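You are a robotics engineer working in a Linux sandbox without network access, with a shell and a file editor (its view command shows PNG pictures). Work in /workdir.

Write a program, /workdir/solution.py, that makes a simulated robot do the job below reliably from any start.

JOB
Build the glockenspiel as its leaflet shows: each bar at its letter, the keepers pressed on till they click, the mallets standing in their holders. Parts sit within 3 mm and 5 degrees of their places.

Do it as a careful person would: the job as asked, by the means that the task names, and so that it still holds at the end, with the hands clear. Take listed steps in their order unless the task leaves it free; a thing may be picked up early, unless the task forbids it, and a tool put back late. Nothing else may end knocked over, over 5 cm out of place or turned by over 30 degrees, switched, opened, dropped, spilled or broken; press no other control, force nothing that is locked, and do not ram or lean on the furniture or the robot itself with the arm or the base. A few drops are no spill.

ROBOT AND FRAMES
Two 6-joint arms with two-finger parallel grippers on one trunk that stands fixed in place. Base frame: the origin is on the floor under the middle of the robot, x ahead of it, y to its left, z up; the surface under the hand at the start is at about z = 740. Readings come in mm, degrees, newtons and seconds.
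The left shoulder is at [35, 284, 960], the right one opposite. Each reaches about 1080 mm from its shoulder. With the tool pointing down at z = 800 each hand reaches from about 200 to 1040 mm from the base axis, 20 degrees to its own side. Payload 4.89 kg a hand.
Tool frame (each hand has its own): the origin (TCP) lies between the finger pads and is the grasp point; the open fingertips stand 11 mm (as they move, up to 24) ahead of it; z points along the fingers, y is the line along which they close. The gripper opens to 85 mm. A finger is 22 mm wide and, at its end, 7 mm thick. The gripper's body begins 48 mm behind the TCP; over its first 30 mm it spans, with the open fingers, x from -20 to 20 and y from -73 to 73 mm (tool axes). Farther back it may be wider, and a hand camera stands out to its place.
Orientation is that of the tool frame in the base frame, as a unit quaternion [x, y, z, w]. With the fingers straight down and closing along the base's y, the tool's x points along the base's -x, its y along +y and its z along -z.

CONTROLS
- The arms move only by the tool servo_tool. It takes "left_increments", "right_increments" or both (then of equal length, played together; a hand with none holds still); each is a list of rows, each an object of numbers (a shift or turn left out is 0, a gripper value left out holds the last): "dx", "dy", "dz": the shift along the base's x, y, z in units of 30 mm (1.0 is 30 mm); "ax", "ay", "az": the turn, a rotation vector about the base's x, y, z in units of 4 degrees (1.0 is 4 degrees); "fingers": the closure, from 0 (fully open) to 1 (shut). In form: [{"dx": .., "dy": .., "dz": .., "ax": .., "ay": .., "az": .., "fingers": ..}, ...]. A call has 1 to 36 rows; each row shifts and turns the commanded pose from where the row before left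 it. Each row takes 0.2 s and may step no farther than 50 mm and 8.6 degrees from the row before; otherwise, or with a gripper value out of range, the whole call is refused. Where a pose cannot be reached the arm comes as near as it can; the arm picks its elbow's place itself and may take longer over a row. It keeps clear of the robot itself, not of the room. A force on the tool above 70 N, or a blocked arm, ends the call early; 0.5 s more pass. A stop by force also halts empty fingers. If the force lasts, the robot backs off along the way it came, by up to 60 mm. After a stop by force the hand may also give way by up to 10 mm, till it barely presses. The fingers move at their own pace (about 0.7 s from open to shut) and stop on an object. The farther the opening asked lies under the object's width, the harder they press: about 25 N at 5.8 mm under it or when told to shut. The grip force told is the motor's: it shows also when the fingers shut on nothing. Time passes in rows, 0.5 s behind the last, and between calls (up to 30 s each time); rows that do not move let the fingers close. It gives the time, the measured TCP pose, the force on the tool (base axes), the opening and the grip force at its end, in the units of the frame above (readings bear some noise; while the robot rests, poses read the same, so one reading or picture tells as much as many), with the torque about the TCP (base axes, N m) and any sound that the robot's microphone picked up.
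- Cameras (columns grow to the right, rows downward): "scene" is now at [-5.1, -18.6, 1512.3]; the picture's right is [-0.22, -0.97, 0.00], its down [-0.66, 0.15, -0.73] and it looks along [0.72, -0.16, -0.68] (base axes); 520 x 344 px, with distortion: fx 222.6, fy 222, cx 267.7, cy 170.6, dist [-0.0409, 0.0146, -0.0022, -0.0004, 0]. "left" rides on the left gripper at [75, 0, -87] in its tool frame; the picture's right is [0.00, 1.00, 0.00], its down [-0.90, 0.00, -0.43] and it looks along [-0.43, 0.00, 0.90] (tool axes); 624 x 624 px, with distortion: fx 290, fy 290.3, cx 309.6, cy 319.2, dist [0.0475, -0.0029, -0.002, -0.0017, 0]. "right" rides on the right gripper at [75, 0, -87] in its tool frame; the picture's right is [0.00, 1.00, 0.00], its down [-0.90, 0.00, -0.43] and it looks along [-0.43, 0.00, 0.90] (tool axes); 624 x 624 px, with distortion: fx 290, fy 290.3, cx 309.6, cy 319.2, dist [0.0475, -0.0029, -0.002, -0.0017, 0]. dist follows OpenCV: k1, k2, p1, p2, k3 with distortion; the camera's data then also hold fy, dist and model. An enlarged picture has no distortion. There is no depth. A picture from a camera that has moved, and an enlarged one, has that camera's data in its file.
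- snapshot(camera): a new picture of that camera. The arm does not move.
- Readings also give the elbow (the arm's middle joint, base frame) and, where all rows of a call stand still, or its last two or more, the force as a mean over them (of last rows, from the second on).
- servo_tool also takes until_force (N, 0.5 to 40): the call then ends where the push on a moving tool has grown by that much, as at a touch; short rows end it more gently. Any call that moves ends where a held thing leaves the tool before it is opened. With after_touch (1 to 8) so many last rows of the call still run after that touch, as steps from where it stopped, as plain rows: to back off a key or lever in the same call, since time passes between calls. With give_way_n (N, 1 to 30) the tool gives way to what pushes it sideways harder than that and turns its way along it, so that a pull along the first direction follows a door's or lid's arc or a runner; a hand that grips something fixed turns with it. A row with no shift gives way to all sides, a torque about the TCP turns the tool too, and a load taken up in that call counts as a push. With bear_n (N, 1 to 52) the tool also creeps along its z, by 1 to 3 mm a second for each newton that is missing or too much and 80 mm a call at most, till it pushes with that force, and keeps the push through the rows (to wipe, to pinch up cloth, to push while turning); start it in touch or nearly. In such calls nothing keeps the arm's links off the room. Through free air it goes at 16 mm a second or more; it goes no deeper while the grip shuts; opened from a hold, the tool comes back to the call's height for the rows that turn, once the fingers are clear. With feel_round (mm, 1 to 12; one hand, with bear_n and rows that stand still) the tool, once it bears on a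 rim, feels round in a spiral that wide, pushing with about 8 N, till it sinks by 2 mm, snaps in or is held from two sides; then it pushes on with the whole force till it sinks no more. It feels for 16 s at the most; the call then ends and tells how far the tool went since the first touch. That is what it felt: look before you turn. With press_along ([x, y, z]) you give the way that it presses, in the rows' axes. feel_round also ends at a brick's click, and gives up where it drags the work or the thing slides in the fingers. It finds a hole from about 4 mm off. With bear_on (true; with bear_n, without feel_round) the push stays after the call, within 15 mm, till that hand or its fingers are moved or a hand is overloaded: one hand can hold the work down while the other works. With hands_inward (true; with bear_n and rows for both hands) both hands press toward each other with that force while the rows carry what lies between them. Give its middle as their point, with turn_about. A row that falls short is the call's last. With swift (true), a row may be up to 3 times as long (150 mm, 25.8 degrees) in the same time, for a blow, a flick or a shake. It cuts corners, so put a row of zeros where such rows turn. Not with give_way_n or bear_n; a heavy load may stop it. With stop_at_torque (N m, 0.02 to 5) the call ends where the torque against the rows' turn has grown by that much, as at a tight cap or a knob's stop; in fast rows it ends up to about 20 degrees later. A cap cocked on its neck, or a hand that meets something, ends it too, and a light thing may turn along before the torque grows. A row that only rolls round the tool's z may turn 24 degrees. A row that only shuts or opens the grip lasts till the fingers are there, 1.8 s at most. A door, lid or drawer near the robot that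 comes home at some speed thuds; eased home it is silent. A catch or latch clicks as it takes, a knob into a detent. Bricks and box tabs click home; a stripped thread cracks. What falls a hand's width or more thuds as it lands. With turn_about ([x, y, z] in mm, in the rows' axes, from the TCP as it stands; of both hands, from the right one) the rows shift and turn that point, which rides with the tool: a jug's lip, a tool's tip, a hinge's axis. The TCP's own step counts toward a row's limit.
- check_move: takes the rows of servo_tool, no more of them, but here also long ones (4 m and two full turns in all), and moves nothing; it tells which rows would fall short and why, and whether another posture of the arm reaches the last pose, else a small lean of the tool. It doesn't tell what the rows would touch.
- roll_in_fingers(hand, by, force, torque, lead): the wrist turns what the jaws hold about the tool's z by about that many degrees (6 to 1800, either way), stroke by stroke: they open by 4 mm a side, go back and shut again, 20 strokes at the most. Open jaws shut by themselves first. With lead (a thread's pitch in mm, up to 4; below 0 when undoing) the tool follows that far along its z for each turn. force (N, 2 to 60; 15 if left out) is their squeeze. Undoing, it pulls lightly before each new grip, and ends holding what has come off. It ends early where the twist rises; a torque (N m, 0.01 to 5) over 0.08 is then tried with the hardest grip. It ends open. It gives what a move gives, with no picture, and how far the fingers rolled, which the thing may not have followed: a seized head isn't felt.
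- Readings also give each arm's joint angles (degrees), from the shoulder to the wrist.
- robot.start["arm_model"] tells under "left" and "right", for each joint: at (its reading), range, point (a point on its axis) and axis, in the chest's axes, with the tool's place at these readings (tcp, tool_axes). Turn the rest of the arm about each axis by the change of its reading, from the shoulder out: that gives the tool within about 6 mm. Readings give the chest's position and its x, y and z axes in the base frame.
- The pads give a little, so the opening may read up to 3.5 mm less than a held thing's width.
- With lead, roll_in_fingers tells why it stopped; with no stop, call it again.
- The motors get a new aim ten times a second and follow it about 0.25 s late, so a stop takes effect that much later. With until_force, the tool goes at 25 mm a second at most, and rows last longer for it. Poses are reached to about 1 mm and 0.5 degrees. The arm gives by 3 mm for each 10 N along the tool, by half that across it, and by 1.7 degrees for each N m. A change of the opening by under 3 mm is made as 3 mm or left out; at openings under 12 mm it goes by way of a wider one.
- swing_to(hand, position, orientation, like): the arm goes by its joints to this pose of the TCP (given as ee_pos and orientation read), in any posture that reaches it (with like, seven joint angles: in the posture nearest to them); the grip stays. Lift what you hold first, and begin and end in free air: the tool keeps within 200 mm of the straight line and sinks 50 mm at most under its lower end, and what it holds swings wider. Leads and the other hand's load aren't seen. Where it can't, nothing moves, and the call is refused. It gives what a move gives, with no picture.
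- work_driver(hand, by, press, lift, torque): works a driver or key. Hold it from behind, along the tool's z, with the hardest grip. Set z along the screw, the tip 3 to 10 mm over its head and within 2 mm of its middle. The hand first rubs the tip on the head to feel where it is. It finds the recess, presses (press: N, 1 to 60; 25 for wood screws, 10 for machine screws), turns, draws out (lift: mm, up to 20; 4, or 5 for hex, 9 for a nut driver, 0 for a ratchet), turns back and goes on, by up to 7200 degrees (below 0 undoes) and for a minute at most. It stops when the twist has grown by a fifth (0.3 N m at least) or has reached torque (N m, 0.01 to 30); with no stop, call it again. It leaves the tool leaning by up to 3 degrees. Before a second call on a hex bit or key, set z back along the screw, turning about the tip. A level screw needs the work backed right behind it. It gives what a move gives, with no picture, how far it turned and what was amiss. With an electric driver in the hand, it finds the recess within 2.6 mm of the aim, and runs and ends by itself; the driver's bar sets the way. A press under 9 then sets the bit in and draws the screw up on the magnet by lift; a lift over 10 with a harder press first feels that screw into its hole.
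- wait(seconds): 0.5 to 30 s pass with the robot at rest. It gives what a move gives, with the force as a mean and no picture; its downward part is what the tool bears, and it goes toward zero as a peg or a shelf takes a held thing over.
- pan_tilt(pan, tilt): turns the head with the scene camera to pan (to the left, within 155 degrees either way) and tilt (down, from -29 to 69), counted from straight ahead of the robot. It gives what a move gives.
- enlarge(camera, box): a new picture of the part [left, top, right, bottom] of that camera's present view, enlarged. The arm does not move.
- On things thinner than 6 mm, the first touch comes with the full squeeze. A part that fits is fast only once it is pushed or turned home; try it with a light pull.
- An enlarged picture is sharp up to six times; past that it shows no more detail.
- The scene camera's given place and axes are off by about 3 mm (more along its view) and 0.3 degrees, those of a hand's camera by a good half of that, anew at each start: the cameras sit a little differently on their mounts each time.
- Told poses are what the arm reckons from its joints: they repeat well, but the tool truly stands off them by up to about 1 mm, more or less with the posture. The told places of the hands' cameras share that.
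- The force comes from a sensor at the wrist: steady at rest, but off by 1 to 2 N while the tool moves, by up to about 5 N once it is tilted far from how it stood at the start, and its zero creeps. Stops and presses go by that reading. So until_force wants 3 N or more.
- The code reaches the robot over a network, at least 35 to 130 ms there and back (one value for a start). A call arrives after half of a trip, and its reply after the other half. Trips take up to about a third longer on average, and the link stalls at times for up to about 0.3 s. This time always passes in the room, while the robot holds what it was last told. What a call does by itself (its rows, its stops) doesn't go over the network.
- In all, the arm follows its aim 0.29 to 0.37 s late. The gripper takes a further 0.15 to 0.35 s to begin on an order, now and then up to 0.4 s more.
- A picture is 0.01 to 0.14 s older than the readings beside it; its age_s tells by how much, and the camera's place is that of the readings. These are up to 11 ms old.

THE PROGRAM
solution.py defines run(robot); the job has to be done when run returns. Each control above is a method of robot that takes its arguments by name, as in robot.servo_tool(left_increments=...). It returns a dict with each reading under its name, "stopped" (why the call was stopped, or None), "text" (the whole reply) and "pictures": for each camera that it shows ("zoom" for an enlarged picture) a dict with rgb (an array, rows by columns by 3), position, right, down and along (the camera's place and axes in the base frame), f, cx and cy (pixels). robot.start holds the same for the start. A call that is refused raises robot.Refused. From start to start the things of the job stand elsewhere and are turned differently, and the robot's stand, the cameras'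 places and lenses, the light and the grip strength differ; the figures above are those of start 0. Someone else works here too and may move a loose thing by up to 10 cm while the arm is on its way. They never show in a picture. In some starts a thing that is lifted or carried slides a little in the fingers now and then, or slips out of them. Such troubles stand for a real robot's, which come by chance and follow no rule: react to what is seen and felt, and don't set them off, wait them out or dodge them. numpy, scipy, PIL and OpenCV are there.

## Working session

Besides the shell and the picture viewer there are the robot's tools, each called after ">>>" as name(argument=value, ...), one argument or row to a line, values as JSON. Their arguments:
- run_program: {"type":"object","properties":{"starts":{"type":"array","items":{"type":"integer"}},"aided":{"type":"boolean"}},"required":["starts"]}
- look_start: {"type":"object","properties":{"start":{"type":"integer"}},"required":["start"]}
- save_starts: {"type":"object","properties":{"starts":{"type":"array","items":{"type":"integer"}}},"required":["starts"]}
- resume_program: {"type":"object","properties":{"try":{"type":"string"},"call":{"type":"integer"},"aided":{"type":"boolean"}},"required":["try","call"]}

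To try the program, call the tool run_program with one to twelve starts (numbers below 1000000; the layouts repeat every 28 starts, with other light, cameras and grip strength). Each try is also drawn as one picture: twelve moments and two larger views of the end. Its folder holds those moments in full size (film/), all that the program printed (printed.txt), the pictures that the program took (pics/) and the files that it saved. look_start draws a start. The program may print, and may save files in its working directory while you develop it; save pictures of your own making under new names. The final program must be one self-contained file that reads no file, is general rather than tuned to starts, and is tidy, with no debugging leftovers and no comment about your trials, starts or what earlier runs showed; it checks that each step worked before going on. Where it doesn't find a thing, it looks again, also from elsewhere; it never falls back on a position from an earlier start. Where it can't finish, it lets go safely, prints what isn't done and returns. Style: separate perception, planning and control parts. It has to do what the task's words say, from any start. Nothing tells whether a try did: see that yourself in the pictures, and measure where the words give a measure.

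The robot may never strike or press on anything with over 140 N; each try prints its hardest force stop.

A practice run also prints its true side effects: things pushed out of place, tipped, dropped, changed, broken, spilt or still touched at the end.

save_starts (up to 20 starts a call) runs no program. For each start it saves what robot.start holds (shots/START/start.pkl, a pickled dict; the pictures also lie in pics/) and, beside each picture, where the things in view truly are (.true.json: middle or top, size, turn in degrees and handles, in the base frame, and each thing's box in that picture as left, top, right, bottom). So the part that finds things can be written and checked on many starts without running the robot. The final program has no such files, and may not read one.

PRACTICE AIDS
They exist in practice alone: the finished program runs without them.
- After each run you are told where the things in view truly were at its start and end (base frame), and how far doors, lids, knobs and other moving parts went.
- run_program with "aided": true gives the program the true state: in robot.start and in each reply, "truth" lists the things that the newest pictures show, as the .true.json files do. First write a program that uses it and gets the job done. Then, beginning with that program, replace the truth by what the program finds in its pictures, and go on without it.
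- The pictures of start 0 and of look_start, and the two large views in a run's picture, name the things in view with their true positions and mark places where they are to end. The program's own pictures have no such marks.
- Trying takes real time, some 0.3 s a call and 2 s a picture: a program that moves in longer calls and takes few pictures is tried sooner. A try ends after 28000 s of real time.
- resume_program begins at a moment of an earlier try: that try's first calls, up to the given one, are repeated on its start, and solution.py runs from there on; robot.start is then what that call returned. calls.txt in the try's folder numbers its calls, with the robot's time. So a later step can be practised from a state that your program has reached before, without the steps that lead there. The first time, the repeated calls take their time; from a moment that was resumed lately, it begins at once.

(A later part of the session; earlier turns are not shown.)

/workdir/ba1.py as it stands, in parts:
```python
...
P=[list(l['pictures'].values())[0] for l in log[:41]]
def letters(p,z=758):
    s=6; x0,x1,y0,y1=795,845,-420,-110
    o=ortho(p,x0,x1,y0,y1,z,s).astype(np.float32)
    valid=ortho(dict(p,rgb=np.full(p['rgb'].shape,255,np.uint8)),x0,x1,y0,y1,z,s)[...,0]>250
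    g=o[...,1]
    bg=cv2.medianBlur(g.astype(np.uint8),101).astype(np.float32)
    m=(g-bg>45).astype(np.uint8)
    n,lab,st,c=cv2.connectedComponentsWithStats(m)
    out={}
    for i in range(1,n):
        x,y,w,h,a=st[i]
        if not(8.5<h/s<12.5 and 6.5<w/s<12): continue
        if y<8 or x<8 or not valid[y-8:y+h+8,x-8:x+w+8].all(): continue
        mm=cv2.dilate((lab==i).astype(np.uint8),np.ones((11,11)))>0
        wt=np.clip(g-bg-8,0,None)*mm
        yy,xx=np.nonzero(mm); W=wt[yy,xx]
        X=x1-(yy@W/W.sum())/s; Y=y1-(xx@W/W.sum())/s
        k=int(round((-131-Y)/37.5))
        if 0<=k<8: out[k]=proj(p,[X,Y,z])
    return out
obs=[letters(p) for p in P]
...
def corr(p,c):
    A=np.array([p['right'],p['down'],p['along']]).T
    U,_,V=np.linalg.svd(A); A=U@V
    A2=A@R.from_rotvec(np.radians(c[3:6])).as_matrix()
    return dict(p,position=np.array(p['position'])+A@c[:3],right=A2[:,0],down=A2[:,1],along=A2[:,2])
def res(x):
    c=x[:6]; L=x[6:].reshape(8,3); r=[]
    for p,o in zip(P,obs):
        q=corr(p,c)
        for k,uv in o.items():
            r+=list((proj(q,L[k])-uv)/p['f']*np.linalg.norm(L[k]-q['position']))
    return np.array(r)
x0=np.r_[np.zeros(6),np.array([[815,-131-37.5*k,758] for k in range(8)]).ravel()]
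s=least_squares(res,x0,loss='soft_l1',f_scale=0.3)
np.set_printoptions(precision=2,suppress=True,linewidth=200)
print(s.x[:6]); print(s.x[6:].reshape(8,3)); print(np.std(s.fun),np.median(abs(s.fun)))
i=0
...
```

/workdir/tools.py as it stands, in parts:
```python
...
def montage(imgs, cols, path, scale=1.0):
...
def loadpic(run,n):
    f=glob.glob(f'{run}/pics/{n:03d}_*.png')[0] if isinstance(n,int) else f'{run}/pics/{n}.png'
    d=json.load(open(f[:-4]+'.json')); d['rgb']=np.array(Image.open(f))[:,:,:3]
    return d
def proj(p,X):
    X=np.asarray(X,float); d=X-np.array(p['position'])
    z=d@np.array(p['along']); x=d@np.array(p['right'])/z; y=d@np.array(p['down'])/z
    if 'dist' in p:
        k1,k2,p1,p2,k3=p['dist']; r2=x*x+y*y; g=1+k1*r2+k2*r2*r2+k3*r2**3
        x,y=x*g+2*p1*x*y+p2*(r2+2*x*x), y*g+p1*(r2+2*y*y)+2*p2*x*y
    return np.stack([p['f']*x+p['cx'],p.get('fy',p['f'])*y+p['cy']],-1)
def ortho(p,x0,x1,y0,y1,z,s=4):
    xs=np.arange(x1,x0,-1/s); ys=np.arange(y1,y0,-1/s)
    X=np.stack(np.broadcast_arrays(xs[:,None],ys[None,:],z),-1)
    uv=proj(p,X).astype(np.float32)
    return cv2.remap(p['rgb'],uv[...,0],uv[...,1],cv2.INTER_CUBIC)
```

```bash
cd /workdir && sed -i 's/x0,x1,y0,y1=795,845,-420,-110/x0,x1,y0,y1=793,835,-440,-125/; s/k=int(round((-131-Y)\/37.5))/k=int(round((-150-Y)\/38))/; s/if 0<=k<8: out/if 0<=k<8 and abs(X-805-2.1*k)<4: out/; s/z=758/z=760/' ba1.py && python3 - <<'EOF'
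import re
s=open('ba1.py').read()
s=s.replace("c=x[:6]; L=x[6:].reshape(8,3); r=[]","c=x[:6]; L=x[6:30].reshape(8,3); r=[]")
s=s.replace("r+=list((proj(q,L[k])-uv)","r+=list((proj(q,L[k])*1.0+(x[30:32] if 'dist' in p else 0)-uv)")
s=s.replace("ravel()]","ravel(),0,0]").replace("print(s.x[6:].reshape(8,3))","print(s.x[6:30].reshape(8,3),s.x[30:])").replace("-131-37.5*k","-150-38*k")
open('ba1.py','w').write(s)
EOF
python3 ba1.py
```

```text
[7, 4, 0, 6, 0, 6, 2, 4, 1, 4, 1, 6, 3, 6, 3, 4, 1, 5, 2, 5, 2, 6, 2, 6, 3, 4, 3, 6, 5, 7, 5, 7, 3, 7, 3, 7, 4, 6, 5, 3, 2]
[-0.43  0.01 -3.02 -0.01 -0.07 -0.08]
[[ 805.19 -150.82  761.03]
 [ 807.25 -188.59  760.87]
 [ 810.2  -226.43  760.79]
 [ 811.23 -264.98  760.86]
 [ 813.06 -303.12  760.85]
 [ 815.56 -340.82  760.72]
 [ 817.64 -378.6   760.63]
 [ 793.69 -402.27  753.54]] [-0.21 -0.26]
0.22071926481473544 0.114358595885139
290 [ 725.7 -264.4 1037.7] 7 [-0.07 -0.24] [0.09 0.05]
290 [ 840.1 -150.9  943.1] 4 [-0.06 -0.25] [0.06 0.07]
290 [ 839.7 -227.4  942.9] 6 [ 0.19 -0.01] [0.08 0.04]
290 [ 839.8 -303.   942.9] 6 [-0.26  0.3 ] [0.08 0.07]
760 [ 839.8 -303.   942.8] 2 [-0.24  0.24] [0.01 0.02]
290 [ 839.1 -401.3  943.1] 4 [0.1 0. ] [0.02 0.04]
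760 [ 839.1 -401.4  943.1] 1 [0.09 0.08] [0. 0.]
290 [ 727.8 -150.7  915.7] 4 [0.1  0.18] [0.02 0.09]
760 [ 727.8 -150.7  915.8] 1 [-0.05  0.04] [0. 0.]
290 [ 728.2 -227.2  916.7] 6 [0.04 0.17] [0.16 0.11]
760 [ 728.2 -227.2  916.7] 3 [0.03 0.05] [0.01 0.04]
290 [ 728.3 -302.9  915.4] 6 [ 0.02 -0.16] [0.08 0.1 ]
760 [ 728.3 -302.9  915.4] 3 [ 0.05 -0.12] [0.02 0.02]
290 [ 727.5 -401.5  915.7] 4 [-0.13 -0.21] [0.04 0.07]
760 [ 727.5 -401.5  915.6] 1 [-0.07 -0.12] [0. 0.]
290 [ 852.8 -188.9  927.9] 5 [0.13 0.42] [0.46 0.04]
760 [ 852.9 -188.9  928. ] 2 [-0.29 -0.12] [0. 0.]
290 [ 853.1 -192.5  927.4] 5 [0.21 0.16] [0.12 0.05]
760 [ 853.2 -192.5  927.4] 2 [ 0.09 -0.15] [0.01 0.02]
290 [ 855.  -207.2  926.4] 6 [0.09 0.01] [0.1  0.02]
760 [ 855.1 -207.1  926.5] 2 [-0.2  -0.26] [0.02 0.01]
290 [ 865.  -295.1  925.5] 6 [ 0.17 -0.04] [0.53 0.06]
760 [ 865.  -295.1  925.2] 3 [-0.15 -0.02] [0.12 0.05]
290 [ 882.3 -199.4  949.3] 4 [-0.07  0.08] [0.02 0.04]
611 [ 882.4 -199.4  949.3] 3 [0.12 0.04] [0.01 0.04]
290 [ 881.  -275.4  949.1] 6 [ 0.13 -0.08] [0.09 0.13]
611 [ 881.  -275.5  949.1] 5 [0.16 0.05] [0.07 0.1 ]
290 [ 881.3 -351.1  949.8] 7 [-0.06 -0.07] [0.04 0.05]
611 [ 881.3 -351.   949.8] 5 [-0.09 -0.08] [0.04 0.03]
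290 [ 881.9 -449.8  948.9] 7 [-0.03 -0.06] [0.09 0.08]
611 [ 881.9 -449.8  948.9] 3 [0.02 0.07] [0.04 0.01]
290 [ 881.7 -102.4  948.6] 7 [-0.15  0.08] [0.08 0.17]
611 [ 881.7 -102.4  948.6] 3 [-0.21  0.03] [0.02 0.07]
290 [ 881.7 -178.5  949.4] 7 [-0.04  0.68] [0.03 0.1 ]
611 [ 881.7 -178.3  949.3] 4 [-0.1   0.55] [0.02 0.05]
290 [ 881.9 -254.7  949.2] 6 [ 0.2  -0.23] [0.08 0.07]
611 [ 881.9 -254.7  949.2] 5 [ 0.06 -0.25] [0.04 0.03]
290 [ 881.4 -352.6  948.9] 3 [-0.11 -0.25] [0.04 0.03]
611 [ 881.4 -352.6  948.8] 2 [-0.18 -0.21] [0.04 0.01]
```

```bash
cd /workdir && sed -i "s/return np.stack(\[p\['f'\]\*x+p\['cx'\],p.get('fy',p\['f'\])\*y+p\['cy'\]\],-1)/return np.stack([p['f']*x+p['cx'],p.get('fy',p['f'])*y+p['cy']],-1)-0.5/" tools.py && cat >> tools.py <<'EOF'
def ray(p,uv):
    uv=np.asarray(uv,float)+0.5
    x=(uv[...,0]-p['cx'])/p['f']; y=(uv[...,1]-p['cy'])/p.get('fy',p['f'])
    if 'dist' in p:
        q=cv2.undistortPoints(np.stack([x,y],-1).reshape(-1,1,2),np.eye(3),np.array(p['dist'],float)).reshape(x.shape+(2,)); x,y=q[...,0],q[...,1]
    d=x[...,None]*np.array(p['right'])+y[...,None]*np.array(p['down'])+np.array(p['along'])
    return d/np.linalg.norm(d,axis=-1,keepdims=True)
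def onplane(p,uv,z):
    d=ray(p,uv); o=np.array(p['position']); return o+d*((z-o[2])/d[...,2])[...,None]
def tri(pairs):
    A=np.zeros((3,3)); b=np.zeros(3)
    for p,uv in pairs:
        d=ray(p,uv); M=np.eye(3)-np.outer(d,d); A+=M; b+=M@np.array(p['position'])
    X=np.linalg.solve(A,b)
    return X,[round(float(np.linalg.norm(np.cross(ray(p,uv),X-np.array(p['position'])))),2) for p,uv in pairs]
def grid(o,x1,y1,s,step=10,org=(0,0)):
    o=o.copy()
    for x in np.arange(np.floor((x1-org[0])/step)*step,x1-org[0]-o.shape[0]/s,-step):
        r=int(round((x1-org[0]-x)*s)); o[r:r+1,::4]=(0,255,255); cv2.putText(o,'%g'%x,(0,r-2),0,0.4,(255,255,0),1)
    for y in np.arange(np.floor((y1-org[1])/step)*step,y1-org[1]-o.shape[1]/s,-step):
        c=int(round((y1-org[1]-y)*s)); o[::4,c:c+1]=(0,255,255); cv2.putText(o,'%g'%y,(c+2,10),0,0.4,(255,255,0),1)
    return o
np.set_printoptions(precision=2,suppress=True,linewidth=200)
EOF
sed -i 's/x0,x1,y0,y1=793,835,-440,-125/x0,x1,y0,y1=790,835,-400,-90/; s/k=int(round((-150-Y)\/38))/k=int(round((-113-Y)\/38))/; s/abs(X-805-2.1\*k)/abs(X-803-2.1*k)/; s/-150-38\*k/-113-38*k/; s/z=760/z=761/' ba1.py && cat >> ba1.py <<'EOF'
# per-picture refinement
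L=s.x[6:30].reshape(8,3); Q=[]
for i,(p,o) in enumerate(zip(P,obs)):
    q=corr(p,s.x[:6])
    grp=[j for j in range(len(P)) if np.linalg.norm(P[j]['position']-p['position'])<0.5]
    def rr(t):
        r=list(t*0.1)
        for j in grp:
            qq=corr(P[j],s.x[:6]); qq['position']=qq['position']+t
            for k,uv in obs[j].items(): r+=list((proj(qq,L[k])-uv)/qq['f']*180*(2 if qq['f']>300 else 1))
        return r
    t=least_squares(rr,np.zeros(3),loss='soft_l1',f_scale=0.2).x
    q['position']=q['position']+t; Q.append(q)
pickle.dump((Q,L),open('v/ba1.pkl','wb'))
EOF
python3 ba1.py | head -12; python3 - <<'EOF'
from tools import *
Q,L=pickle.load(open('v/ba1.pkl','rb'))
for i,q in enumerate(Q): print(i,int(q['f']),q['position'],end=' | ')
montage([Q[i]['rgb'] for i in (26,28,32,34,36,40)],3,'v/a.png')
EOF
```

```text
[8, 5, 0, 7, 0, 6, 2, 4, 1, 5, 1, 7, 3, 6, 3, 4, 1, 6, 2, 6, 2, 7, 2, 6, 3, 5, 4, 7, 5, 8, 5, 7, 3, 8, 4, 8, 4, 6, 5, 3, 2]
[-0.52 -0.04 -2.93  0.01 -0.08 -0.07]
[[ 803.06 -112.72  761.12]
 [ 805.2  -150.82  761.02]
 [ 807.26 -188.59  760.86]
 [ 810.21 -226.42  760.79]
 [ 811.25 -264.98  760.84]
 [ 813.07 -303.11  760.85]
 [ 815.57 -340.81  760.71]
 [ 817.65 -378.59  760.6 ]] [0.08 0.02]
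0.2651355707239265 0.11965875522052712
290 [ 725.7 -264.4 1037.7] 8 [-0.13 -0.28] [0.08 0.05]
0 290 [ 724.18 -265.11 1040.12] | 1 290 [ 838.68 -151.46  945.78] | 2 760 [ 838.68 -151.46  945.88] | 3 290 [ 838.41 -227.8   945.62] | 4 760 [ 838.31 -227.8   945.62] | 5 290 [ 838.68 -303.73  945.55] | 6 760 [ 838.68 -303.73  945.45] | 7 290 [ 837.82 -401.76  945.74] | 8 760 [ 837.82 -401.86  945.74] | 9 290 [ 725.29 -151.21  917.15] | 10 760 [ 725.29 -151.21  917.25] | 11 290 [ 725.73 -227.71  918.06] | 12 760 [ 725.73 -227.71  918.06] | 13 290 [ 725.66 -303.4   916.72] | 14 760 [ 725.66 -303.4   916.72] | 15 290 [ 724.88 -402.08  916.91] | 16 760 [ 724.88 -402.08  916.81] | 17 290 [ 851.79 -189.64  929.77] | 18 760 [ 851.89 -189.64  929.87] | 19 290 [ 852.14 -192.94  929.99] | 20 760 [ 852.24 -192.94  929.99] | 21 290 [ 854.03 -207.76  929.2 ] | 22 760 [ 854.13 -207.66  929.3 ] | 23 290 [ 864.48 -295.67  929.19] | 24 760 [ 864.48 -295.67  928.89] | 25 290 [ 882.81 -200.7   951.97] | 26 611 [ 882.91 -200.7   951.97] | 27 290 [ 881.49 -276.76  951.98] | 28 611 [ 881.49 -276.86  951.98] | 29 290 [ 881.9  -352.47  952.35] | 30 611 [ 881.9  -352.37  952.35] | 31 290 [ 882.42 -451.04  951.46] | 32 611 [ 882.42 -451.04  951.46] | 33 290 [ 881.09 -100.92  951.63] | 34 611 [ 881.09 -100.92  951.63] | 35 290 [ 881.01 -177.75  952.11] | 36 611 [ 881.01 -177.55  952.01] | 37 290 [ 881.36 -253.22  951.59] | 38 611 [ 881.36 -253.22  951.59] | 39 290 [ 880.69 -351.12  951.37] | 40 611 [ 880.69 -351.12  951.27] | 
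```

View /workdir/v/a.png

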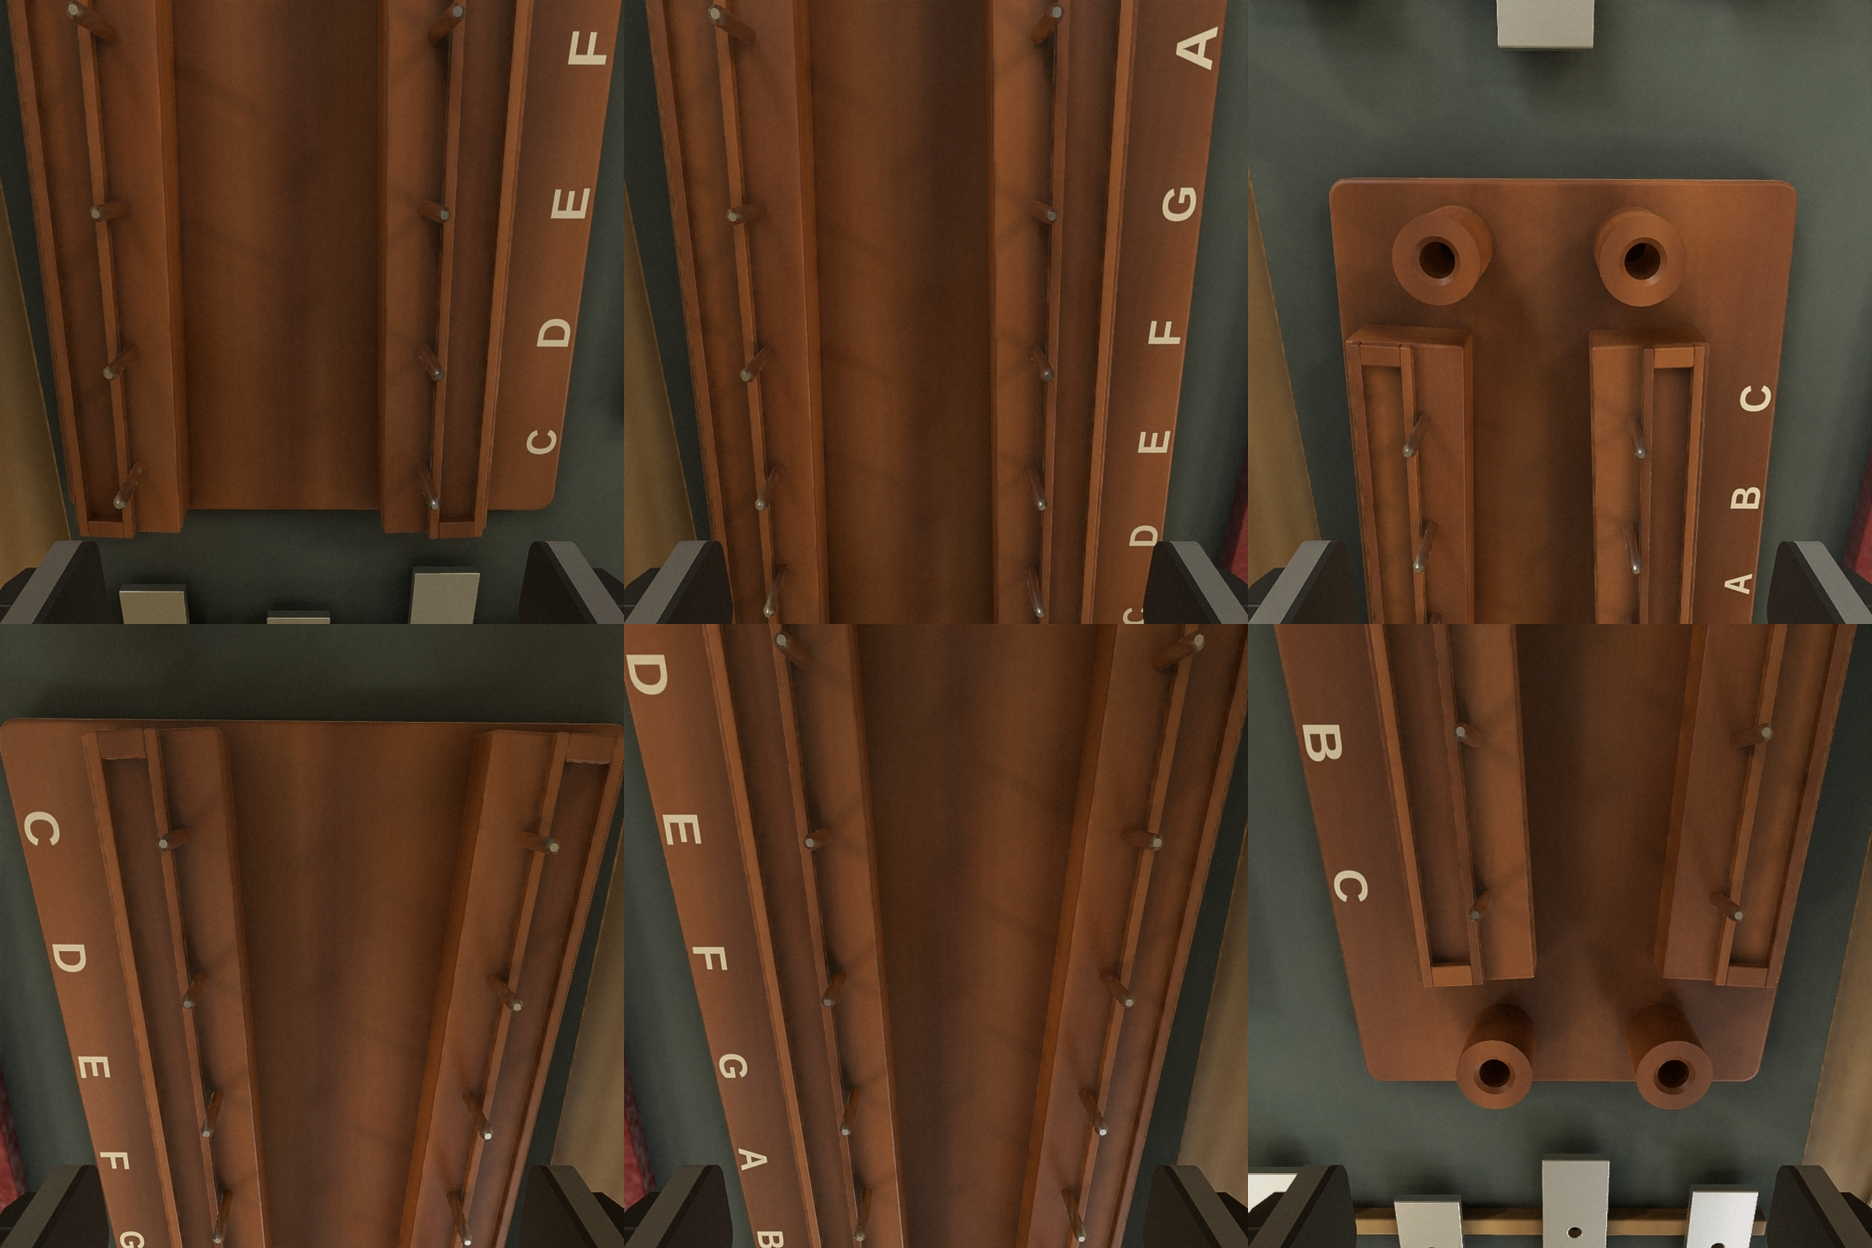

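```bash
cd /workdir && cat > m2.py <<'EOF'
from tools import *
Q,L=pickle.load(open('v/ba1.pkl','rb'))
print(tri([(Q[26],(96,212)),(Q[34],(1157-624*0-0,0))][:1]+[(Q[34],(516,1005-624)),(Q[36],(1198-624,640-624))])) 
print(tri([(Q[26],(96,212)),(Q[34],(487,1136-624)),(Q[36],(1157-624,843-624)),(Q[28],(760-624,504))]))
print('holder',tri([(Q[32],(1437-1248,259)),(Q[40],(1672-1248,1073-624)),(Q[16],(850-624,1103-624))]))
print('holder',tri([(Q[32],(1642-1248,260)),(Q[40],(1494-1248,1073-624)),(Q[16],(827-624,983-624))]))
out=[]
for side in (-1,1):
  for k in range(8):
    X=np.array([881+side*(43-1.8*k),-112.7-38*k,801.])
    for it in range(3):
        pairs=[]
        for q in Q:
            if q['f']<400: continue
            d=X-q['position']; 
            if np.degrees(np.arccos(-d[2]/np.linalg.norm(d)))>33: continue
            uv=proj(q,X)
            if not(15<uv[0]<609 and 15<uv[1]<609): continue
            s=10; h=4 if it==0 else 2
            o=ortho(q,X[0]-h,X[0]+h,X[1]-h,X[1]+h,X[2],s).astype(float)
            b=cv2.GaussianBlur(o[...,2]+o[...,1]*0.3,(0,0),6)
            i,j=np.unravel_index(b.argmax(),b.shape)
            pairs.append((q,proj(q,[X[0]+h-i/s,X[1]+h-j/s,X[2]])))
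        X,r=tri(pairs)
        good=[p for p,e in zip(pairs,r) if e<max(0.5,np.median(r)*2)]
        X,r=tri(good)
    print(side,k,X,r); out.append(X)
out=np.array(out).reshape(2,8,3); print(out.mean(0)); print(out[1,:,0]-out[0,:,0])
EOF
python3 m2.py
```

```text
(array([ 942.11, -165.16,  776.64]), [22.46, 4.79, 18.13])
(array([ 931.25, -189.72,  803.75]), [0.11, 0.11, 0.13, 0.15])
holder (array([ 913.68, -427.12,  790.62]), [0.4, 0.21, 0.35])
holder (array([ 861.87, -427.34,  790.9 ]), [0.26, 0.28, 0.19])
-1 0 [ 840.37 -114.6   818.31] [2.38, 2.38]
-1 1 [ 843.34 -153.1   809.76] [0.78, 2.53, 1.79, 1.84, 1.43, 2.06]
-1 2 [ 844.76 -193.73  821.45] [0.7, 1.18, 0.75, 0.86, 1.25, 1.07]
-1 3 [ 846.13 -227.05  806.21] [1.09, 0.77, 1.33, 1.77, 0.47]
-1 4 [ 846.05 -266.93  816.23] [1.62, 1.18, 2.46, 2.02, 1.4]
-1 5 [ 844.66 -304.54  809.91] [1.04, 0.64, 0.45]
-1 6 [ 850.16 -341.61  804.44] [2.64, 1.8, 1.64, 2.43]
-1 7 [ 847.58 -382.08  805.48] [2.26, 2.09, 0.87]
1 0 [ 920.48 -114.88  800.31] [1.39, 0.94, 0.82]
1 1 [ 918.47 -148.28  800.67] [2.14, 0.79, 1.56]
1 2 [ 916.5  -190.    799.28] [2.72, 2.42, 1.1, 1.72, 1.91, 1.61]
1 3 [ 915.82 -226.51  796.72] [2.68, 1.68, 1.73, 1.73, 0.58]
1 4 [ 913.98 -265.77  796.25] [1.46, 1.42, 1.39, 0.63, 1.35, 1.14]
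1 5 [ 911.04 -305.84  798.74] [1.88, 2.38, 2.68, 1.78]
1 6 [ 910.56 -343.36  797.5 ] [1.96, 1.9, 1.9, 1.62, 1.72, 2.54]
1 7 [ 907.8  -382.58  803.8 ] [1.43, 0.86, 0.95]
[[ 880.42 -114.74  809.31]
 [ 880.91 -150.69  805.22]
 [ 880.63 -191.86  810.37]
 [ 880.97 -226.78  801.47]
 [ 880.01 -266.35  806.24]
 [ 877.85 -305.19  804.33]
 [ 880.36 -342.48  800.97]
 [ 877.69 -382.33  804.64]]
[80.1  75.13 71.74 69.69 67.93 66.38 60.4  60.22]
```

```bash
cd /workdir && sed -i 's/X=np.array(\[881+side\*(43-1.8\*k),-112.7-38\*k,801.\])/X=np.array([888+side*(47.3-2*k),-113.5-38*k,803.7])/; s/h=4 if it==0 else 2/h=3 if it==0 else 2/' m2.py && python3 m2.py | tail -26
```

```text
holder (array([ 861.87, -427.34,  790.9 ]), [0.26, 0.28, 0.19])
-1 0 [ 843.25 -118.88  806.79] [1.6, 1.24, 1.52]
-1 1 [ 844.9  -151.5   801.05] [1.42, 1.03, 0.46, 1.25, 0.62, 2.12]
-1 2 [ 847.44 -192.91  805.23] [1.38, 0.99, 0.97, 0.95, 2.08, 0.8, 1.74]
-1 3 [ 848.79 -227.35  801.63] [1.79, 2.23, 2.55, 1.8, 2.72, 1.56, 1.12]
-1 4 [ 850.19 -264.61  807.25] [2.69, 2.0, 2.43, 2.01, 1.7, 1.7, 2.75]
-1 5 [ 851.82 -304.86  801.78] [2.58, 2.16, 1.79, 1.27]
-1 6 [ 853.86 -346.33  798.29] [1.14, 1.17, 1.34, 1.07]
-1 7 [ 854.17 -382.72  793.89] [1.14, 0.63, 0.81]
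1 0 [ 983.38 -123.2   676.87] [2.44, 2.54, 1.88]
1 1 [ 933.73 -151.57  803.89] [0.08, 0.1, 0.14]
1 2 [ 931.   -189.5   804.76] [0.09, 0.09]
1 3 [ 930.2  -227.6   803.79] [0.08, 0.03, 0.1]
1 4 [ 927.9  -265.45  804.32] [0.0, 0.0]
1 5 [ 926.24 -303.68  803.25] [0.1, 0.1]
1 6 [ 924.5  -341.26  802.49] [0.03, 0.03]
1 7 [ 923.6  -379.54  802.68] [0.05, 0.05]
[[ 913.31 -121.04  741.83]
 [ 889.32 -151.54  802.47]
 [ 889.22 -191.21  804.99]
 [ 889.5  -227.48  802.71]
 [ 889.05 -265.03  805.79]
 [ 889.03 -304.27  802.51]
 [ 889.18 -343.8   800.39]
 [ 888.88 -381.13  798.28]]
[140.13  88.83  83.55  81.41  77.71  74.42  70.65  69.43]
```

```bash
cd /workdir && cat > m3.py <<'EOF'
from tools import *
Q,L=pickle.load(open('v/ba1.pkl','rb'))
print(tri([(Q[26],(444,215)),(Q[34],(206,1133-624)),(Q[36],(810-624,843-624)),(Q[28],(1041-624,505))]))
ims=[]
for i in (34,36,38,40,26,28,30,32):
    q=Q[i]; y=q['position'][1]
    o=ortho(q,820,950,y-50,y+50,803.7,4.5); ims.append(grid(o,950,y+50,4.5))
montage(ims,4,'v/a.png')
EOF
python3 m3.py
```

```text
(array([ 852.47, -189.52,  803.88]), [0.23, 0.03, 0.19, 0.07])
```

View /workdir/v/a.png

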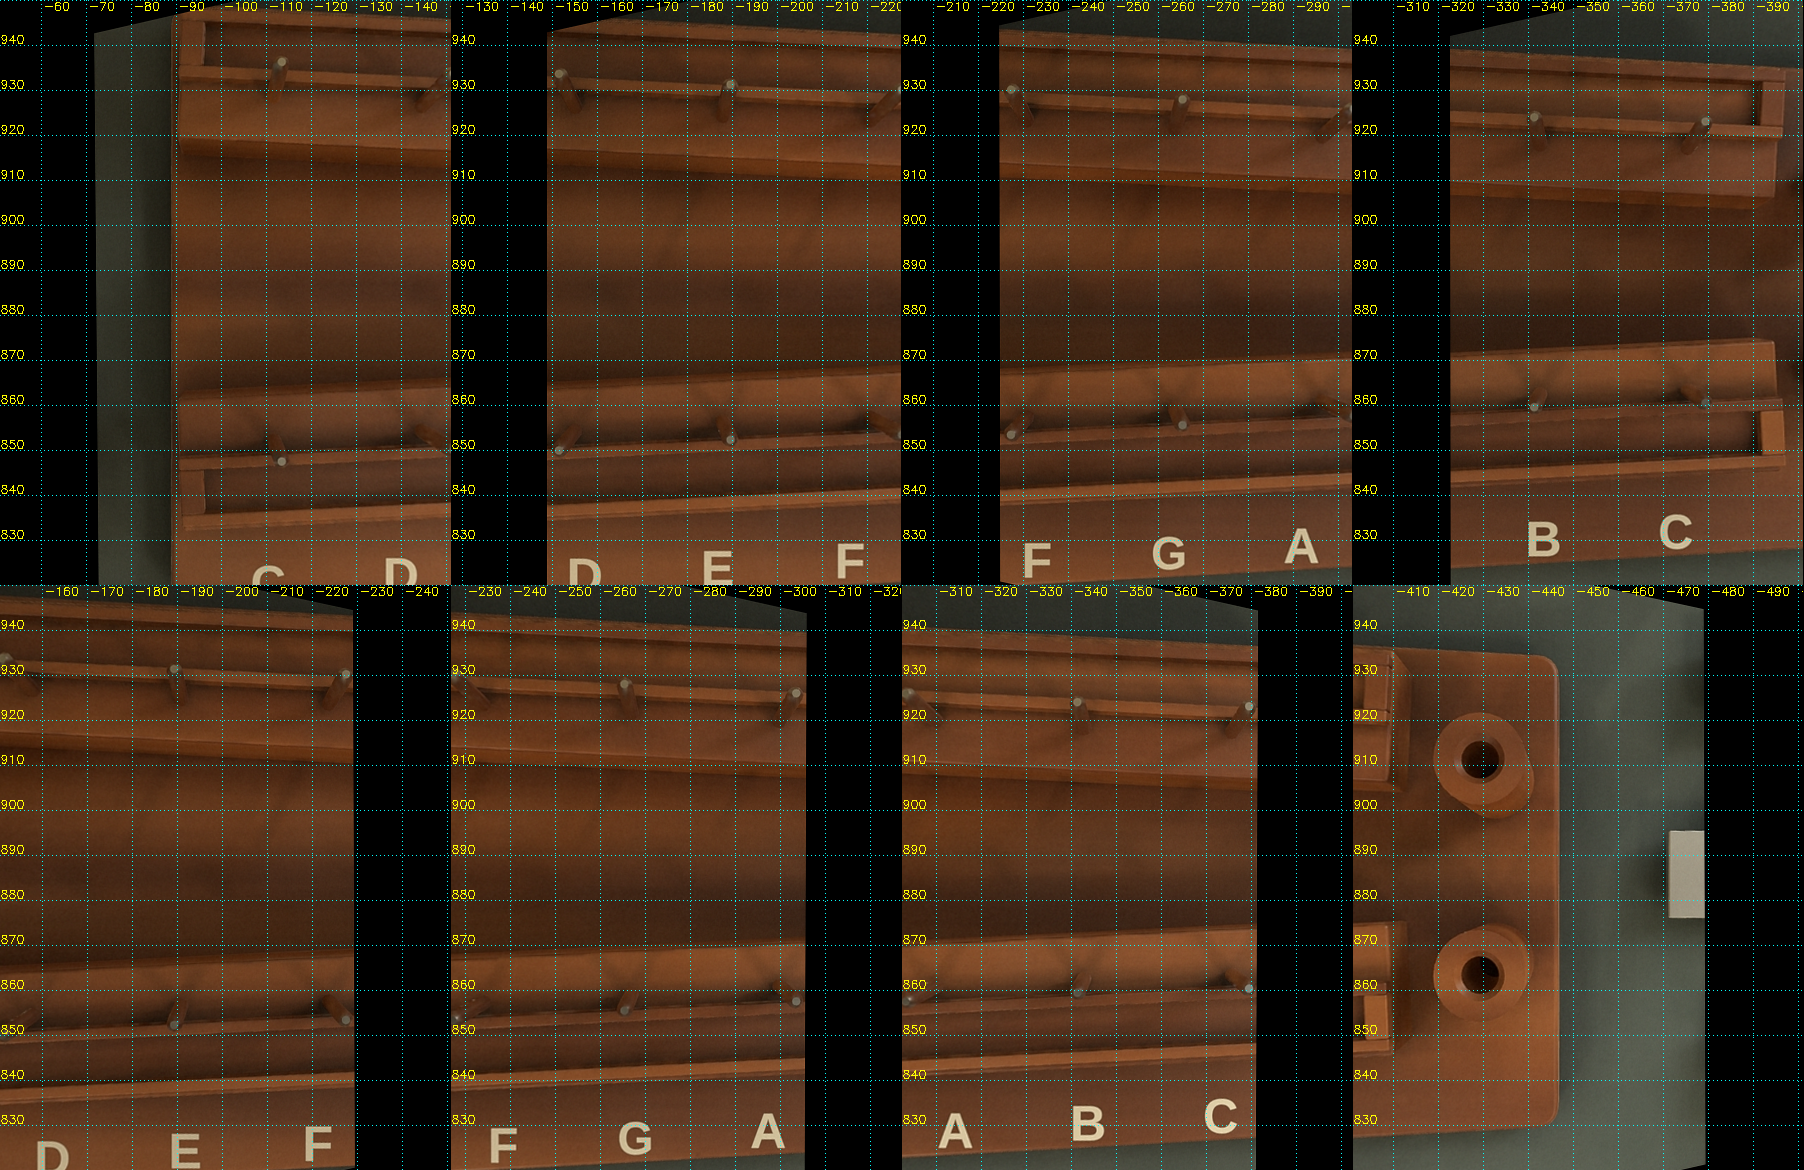

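```bash
cd /workdir && sed -i 's/X=np.array(\[888+side\*(47.3-2\*k),-113.5-38\*k,803.7\])/X=np.array([891.8+side*0.276*160*2**(-[0,2,4,5,7,9,11,12][k]\/24),-113.5-38*k,803.7])/; s/h=3 if it==0 else 2/h=1.5/; s/>33: continue/>30: continue/' m2.py && python3 m2.py | tail -26; cat > m4.py <<'EOF'
from tools import *
Q,L=pickle.load(open('v/ba1.pkl','rb'))
ims=[]
for i,(x,y) in ((34,(840,-100)),(10,(840,-100)),(2,(840,-100)),(26,(840,-100)),(40,(852,-400)),(16,(852,-400)),(8,(852,-400)),(32,(852,-400))):
    q=Q[i]
    o=ortho(q,x-22,x+28,y-22,y+22,786,10); ims.append(grid(o,x+28,y+22,10,5))
montage(ims,4,'v/a.png')
EOF
python3 m4.py
```

```text
(array([ 942.11, -165.16,  776.64]), [22.46, 4.79, 18.13])
(array([ 931.25, -189.72,  803.75]), [0.11, 0.11, 0.13, 0.15])
holder (array([ 913.68, -427.12,  790.62]), [0.4, 0.21, 0.35])
holder (array([ 861.87, -427.34,  790.9 ]), [0.26, 0.28, 0.19])
-1 0 [ 847.7  -113.41  804.42] [0.04, 0.04]
-1 1 [ 850.2  -151.54  803.56] [0.2, 0.09, 0.14, 0.45, 0.23, 0.24]
-1 2 [ 852.53 -189.42  804.13] [0.12, 0.13, 0.04, 0.04, 0.19, 0.05, 0.2]
-1 3 [ 853.6  -227.57  803.23] [0.11, 0.16, 0.06, 0.18, 0.39, 0.36, 0.28]
-1 4 [ 855.7  -265.48  804.15] [0.08, 0.14, 0.23, 0.02, 0.03]
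-1 5 [ 857.79 -303.54  803.18] [0.19, 0.18, 0.27, 0.29]
-1 6 [ 859.65 -341.44  804.03] [0.09, 0.1, 0.14, 0.02]
-1 7 [ 860.67 -379.57  803.04] [0.17, 0.2, 0.23]Traceback (most recent call last):
  File "/workdir/m2.py", line 24, in <module>
    X,r=tri(pairs)
        ~~~^^^^^^^
  File "/workdir/tools.py", line 48, in tri
    X=np.linalg.solve(A,b)
    r = gufunc(a, b, signature=signature)
    raise LinAlgError("Singular matrix")
numpy.linalg.LinAlgError: Singular matrix
```

View /workdir/v/a.png

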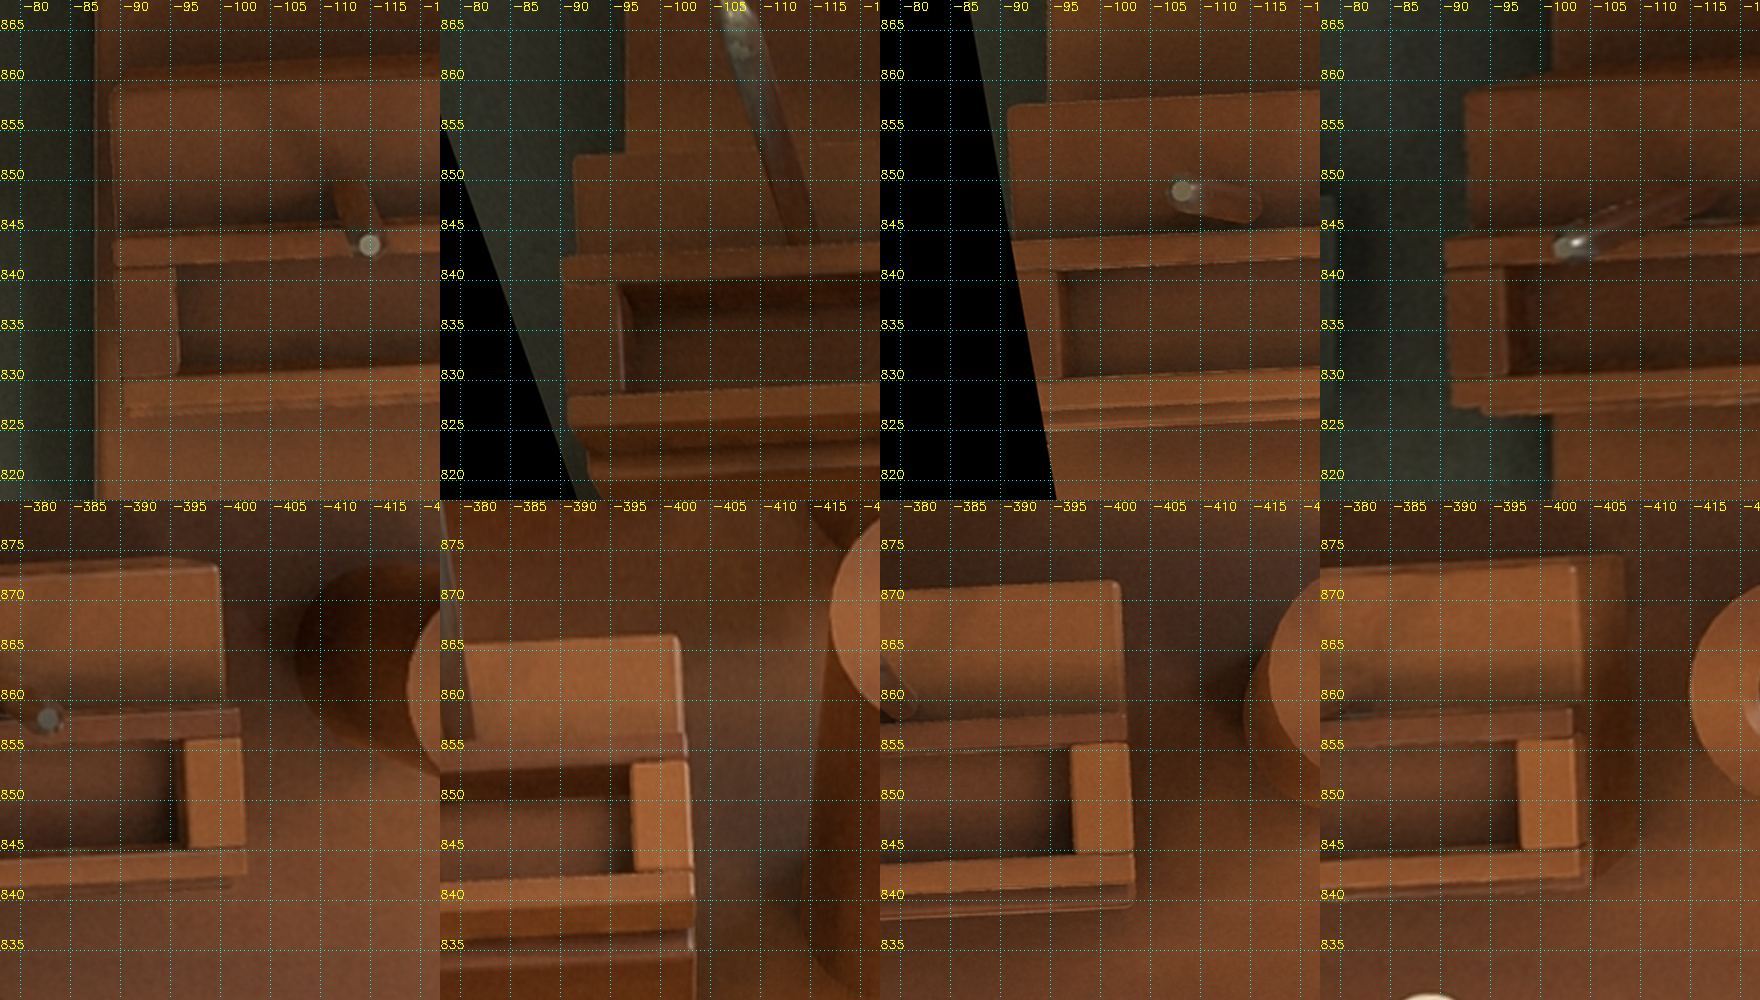

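```bash
cd /workdir && cat > m5.py <<'EOF'
from tools import *
Q,L=pickle.load(open('v/ba1.pkl','rb'))
def T(name,z,**kw):
    print(name,tri([(Q[int(k[1:])],proj(Q[int(k[1:])],[v[0],v[1],z])) for k,v in kw.items()]))
def c(px,py,x,y,col,row): return (x+28-(py-500*row)/10, y+22-(px-440*col)/10)
lo=lambda px,py,col:c(px,py,840,-100,col,0)
hi=lambda px,py,col:c(px,py,852,-400,col,1)
T('low inner corner',786,v34=lo(176,265,0),v10=lo(620,283,1),v2=lo(1060,270,2),v26=lo(1505,265,3))
T('low outer corner',786,v34=lo(181,375,0),v10=lo(626,393,1),v2=lo(1064,378,2),v26=lo(1509,375,3))
T('rail corner low',786,v34=lo(112,88,0),v10=lo(573,155,1),v2=lo(1008,105,2),v26=lo(1465,91,3))
T('hi inner corner',786,v40=hi(184,740,0),v16=hi(631,763,1),v8=hi(1071,745,2),v32=hi(1517,738,3))
T('hi outer corner',786,v40=hi(189,850,0),v16=hi(636,872,1),v8=hi(1076,853,2),v32=hi(1522,851,3))
T('rail corner hi',786,v40=hi(219,564,0),v16=hi(679,635,1),v8=hi(1120,580,2),v32=hi(1577,565,3))
ims=[]
for i,(x,y) in ((34,(945,-100)),(2,(945,-100)),(26,(945,-100)),(40,(930,-400)),(8,(930,-400)),(32,(930,-400))):
    q=Q[i]
    o=ortho(q,x-22,x+22,y-22,y+22,783.7,10); ims.append(grid(o,x+22,y+22,10,5))
for i,(x,y) in ((32,(862,-427)),(32,(914,-427))):
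    o=ortho(Q[i],x-22,x+22,y-22,y+22,790.7,10); ims.append(grid(o,x+22,y+22,10,5))
montage(ims,4,'v/a.png')
def corr(p,c):
    A=np.array([p['right'],p['down'],p['along']]).T
    return dict(p,position=np.array(p['position'])+A@np.array(c))
p=corr(loadpic('runs/004_start0',27),[-.52,-.04,-2.93])
o1=grid(ortho(p,755,900,-635,-465,760.8,5),900,-465,5)
p=corr(loadpic('runs/004_start0',33),[-.52,-.04,-2.93])
o2=grid(ortho(p,630,775,-360,-165,761,5),775,-165,5)
montage([o1,o2],2,'v/b.png')
EOF
python3 m5.py
```

```text
low inner corner (array([841.07, -95.46, 784.41]), [0.1, 0.12, 0.05, 0.04])
low outer corner (array([830.03, -95.94, 784.43]), [0.11, 0.07, 0.12, 0.03])
rail corner low (array([858.21, -88.67, 780.14]), [0.24, 0.05, 0.09, 0.16])
hi inner corner (array([ 855.76, -397.01,  783.87]), [0.09, 0.02, 0.04, 0.1])
hi outer corner (array([ 844.6 , -397.53,  784.03]), [0.08, 0.02, 0.19, 0.15])
rail corner hi (array([ 873.28, -401.89,  779.7 ]), [0.13, 0.03, 0.13, 0.12])
```

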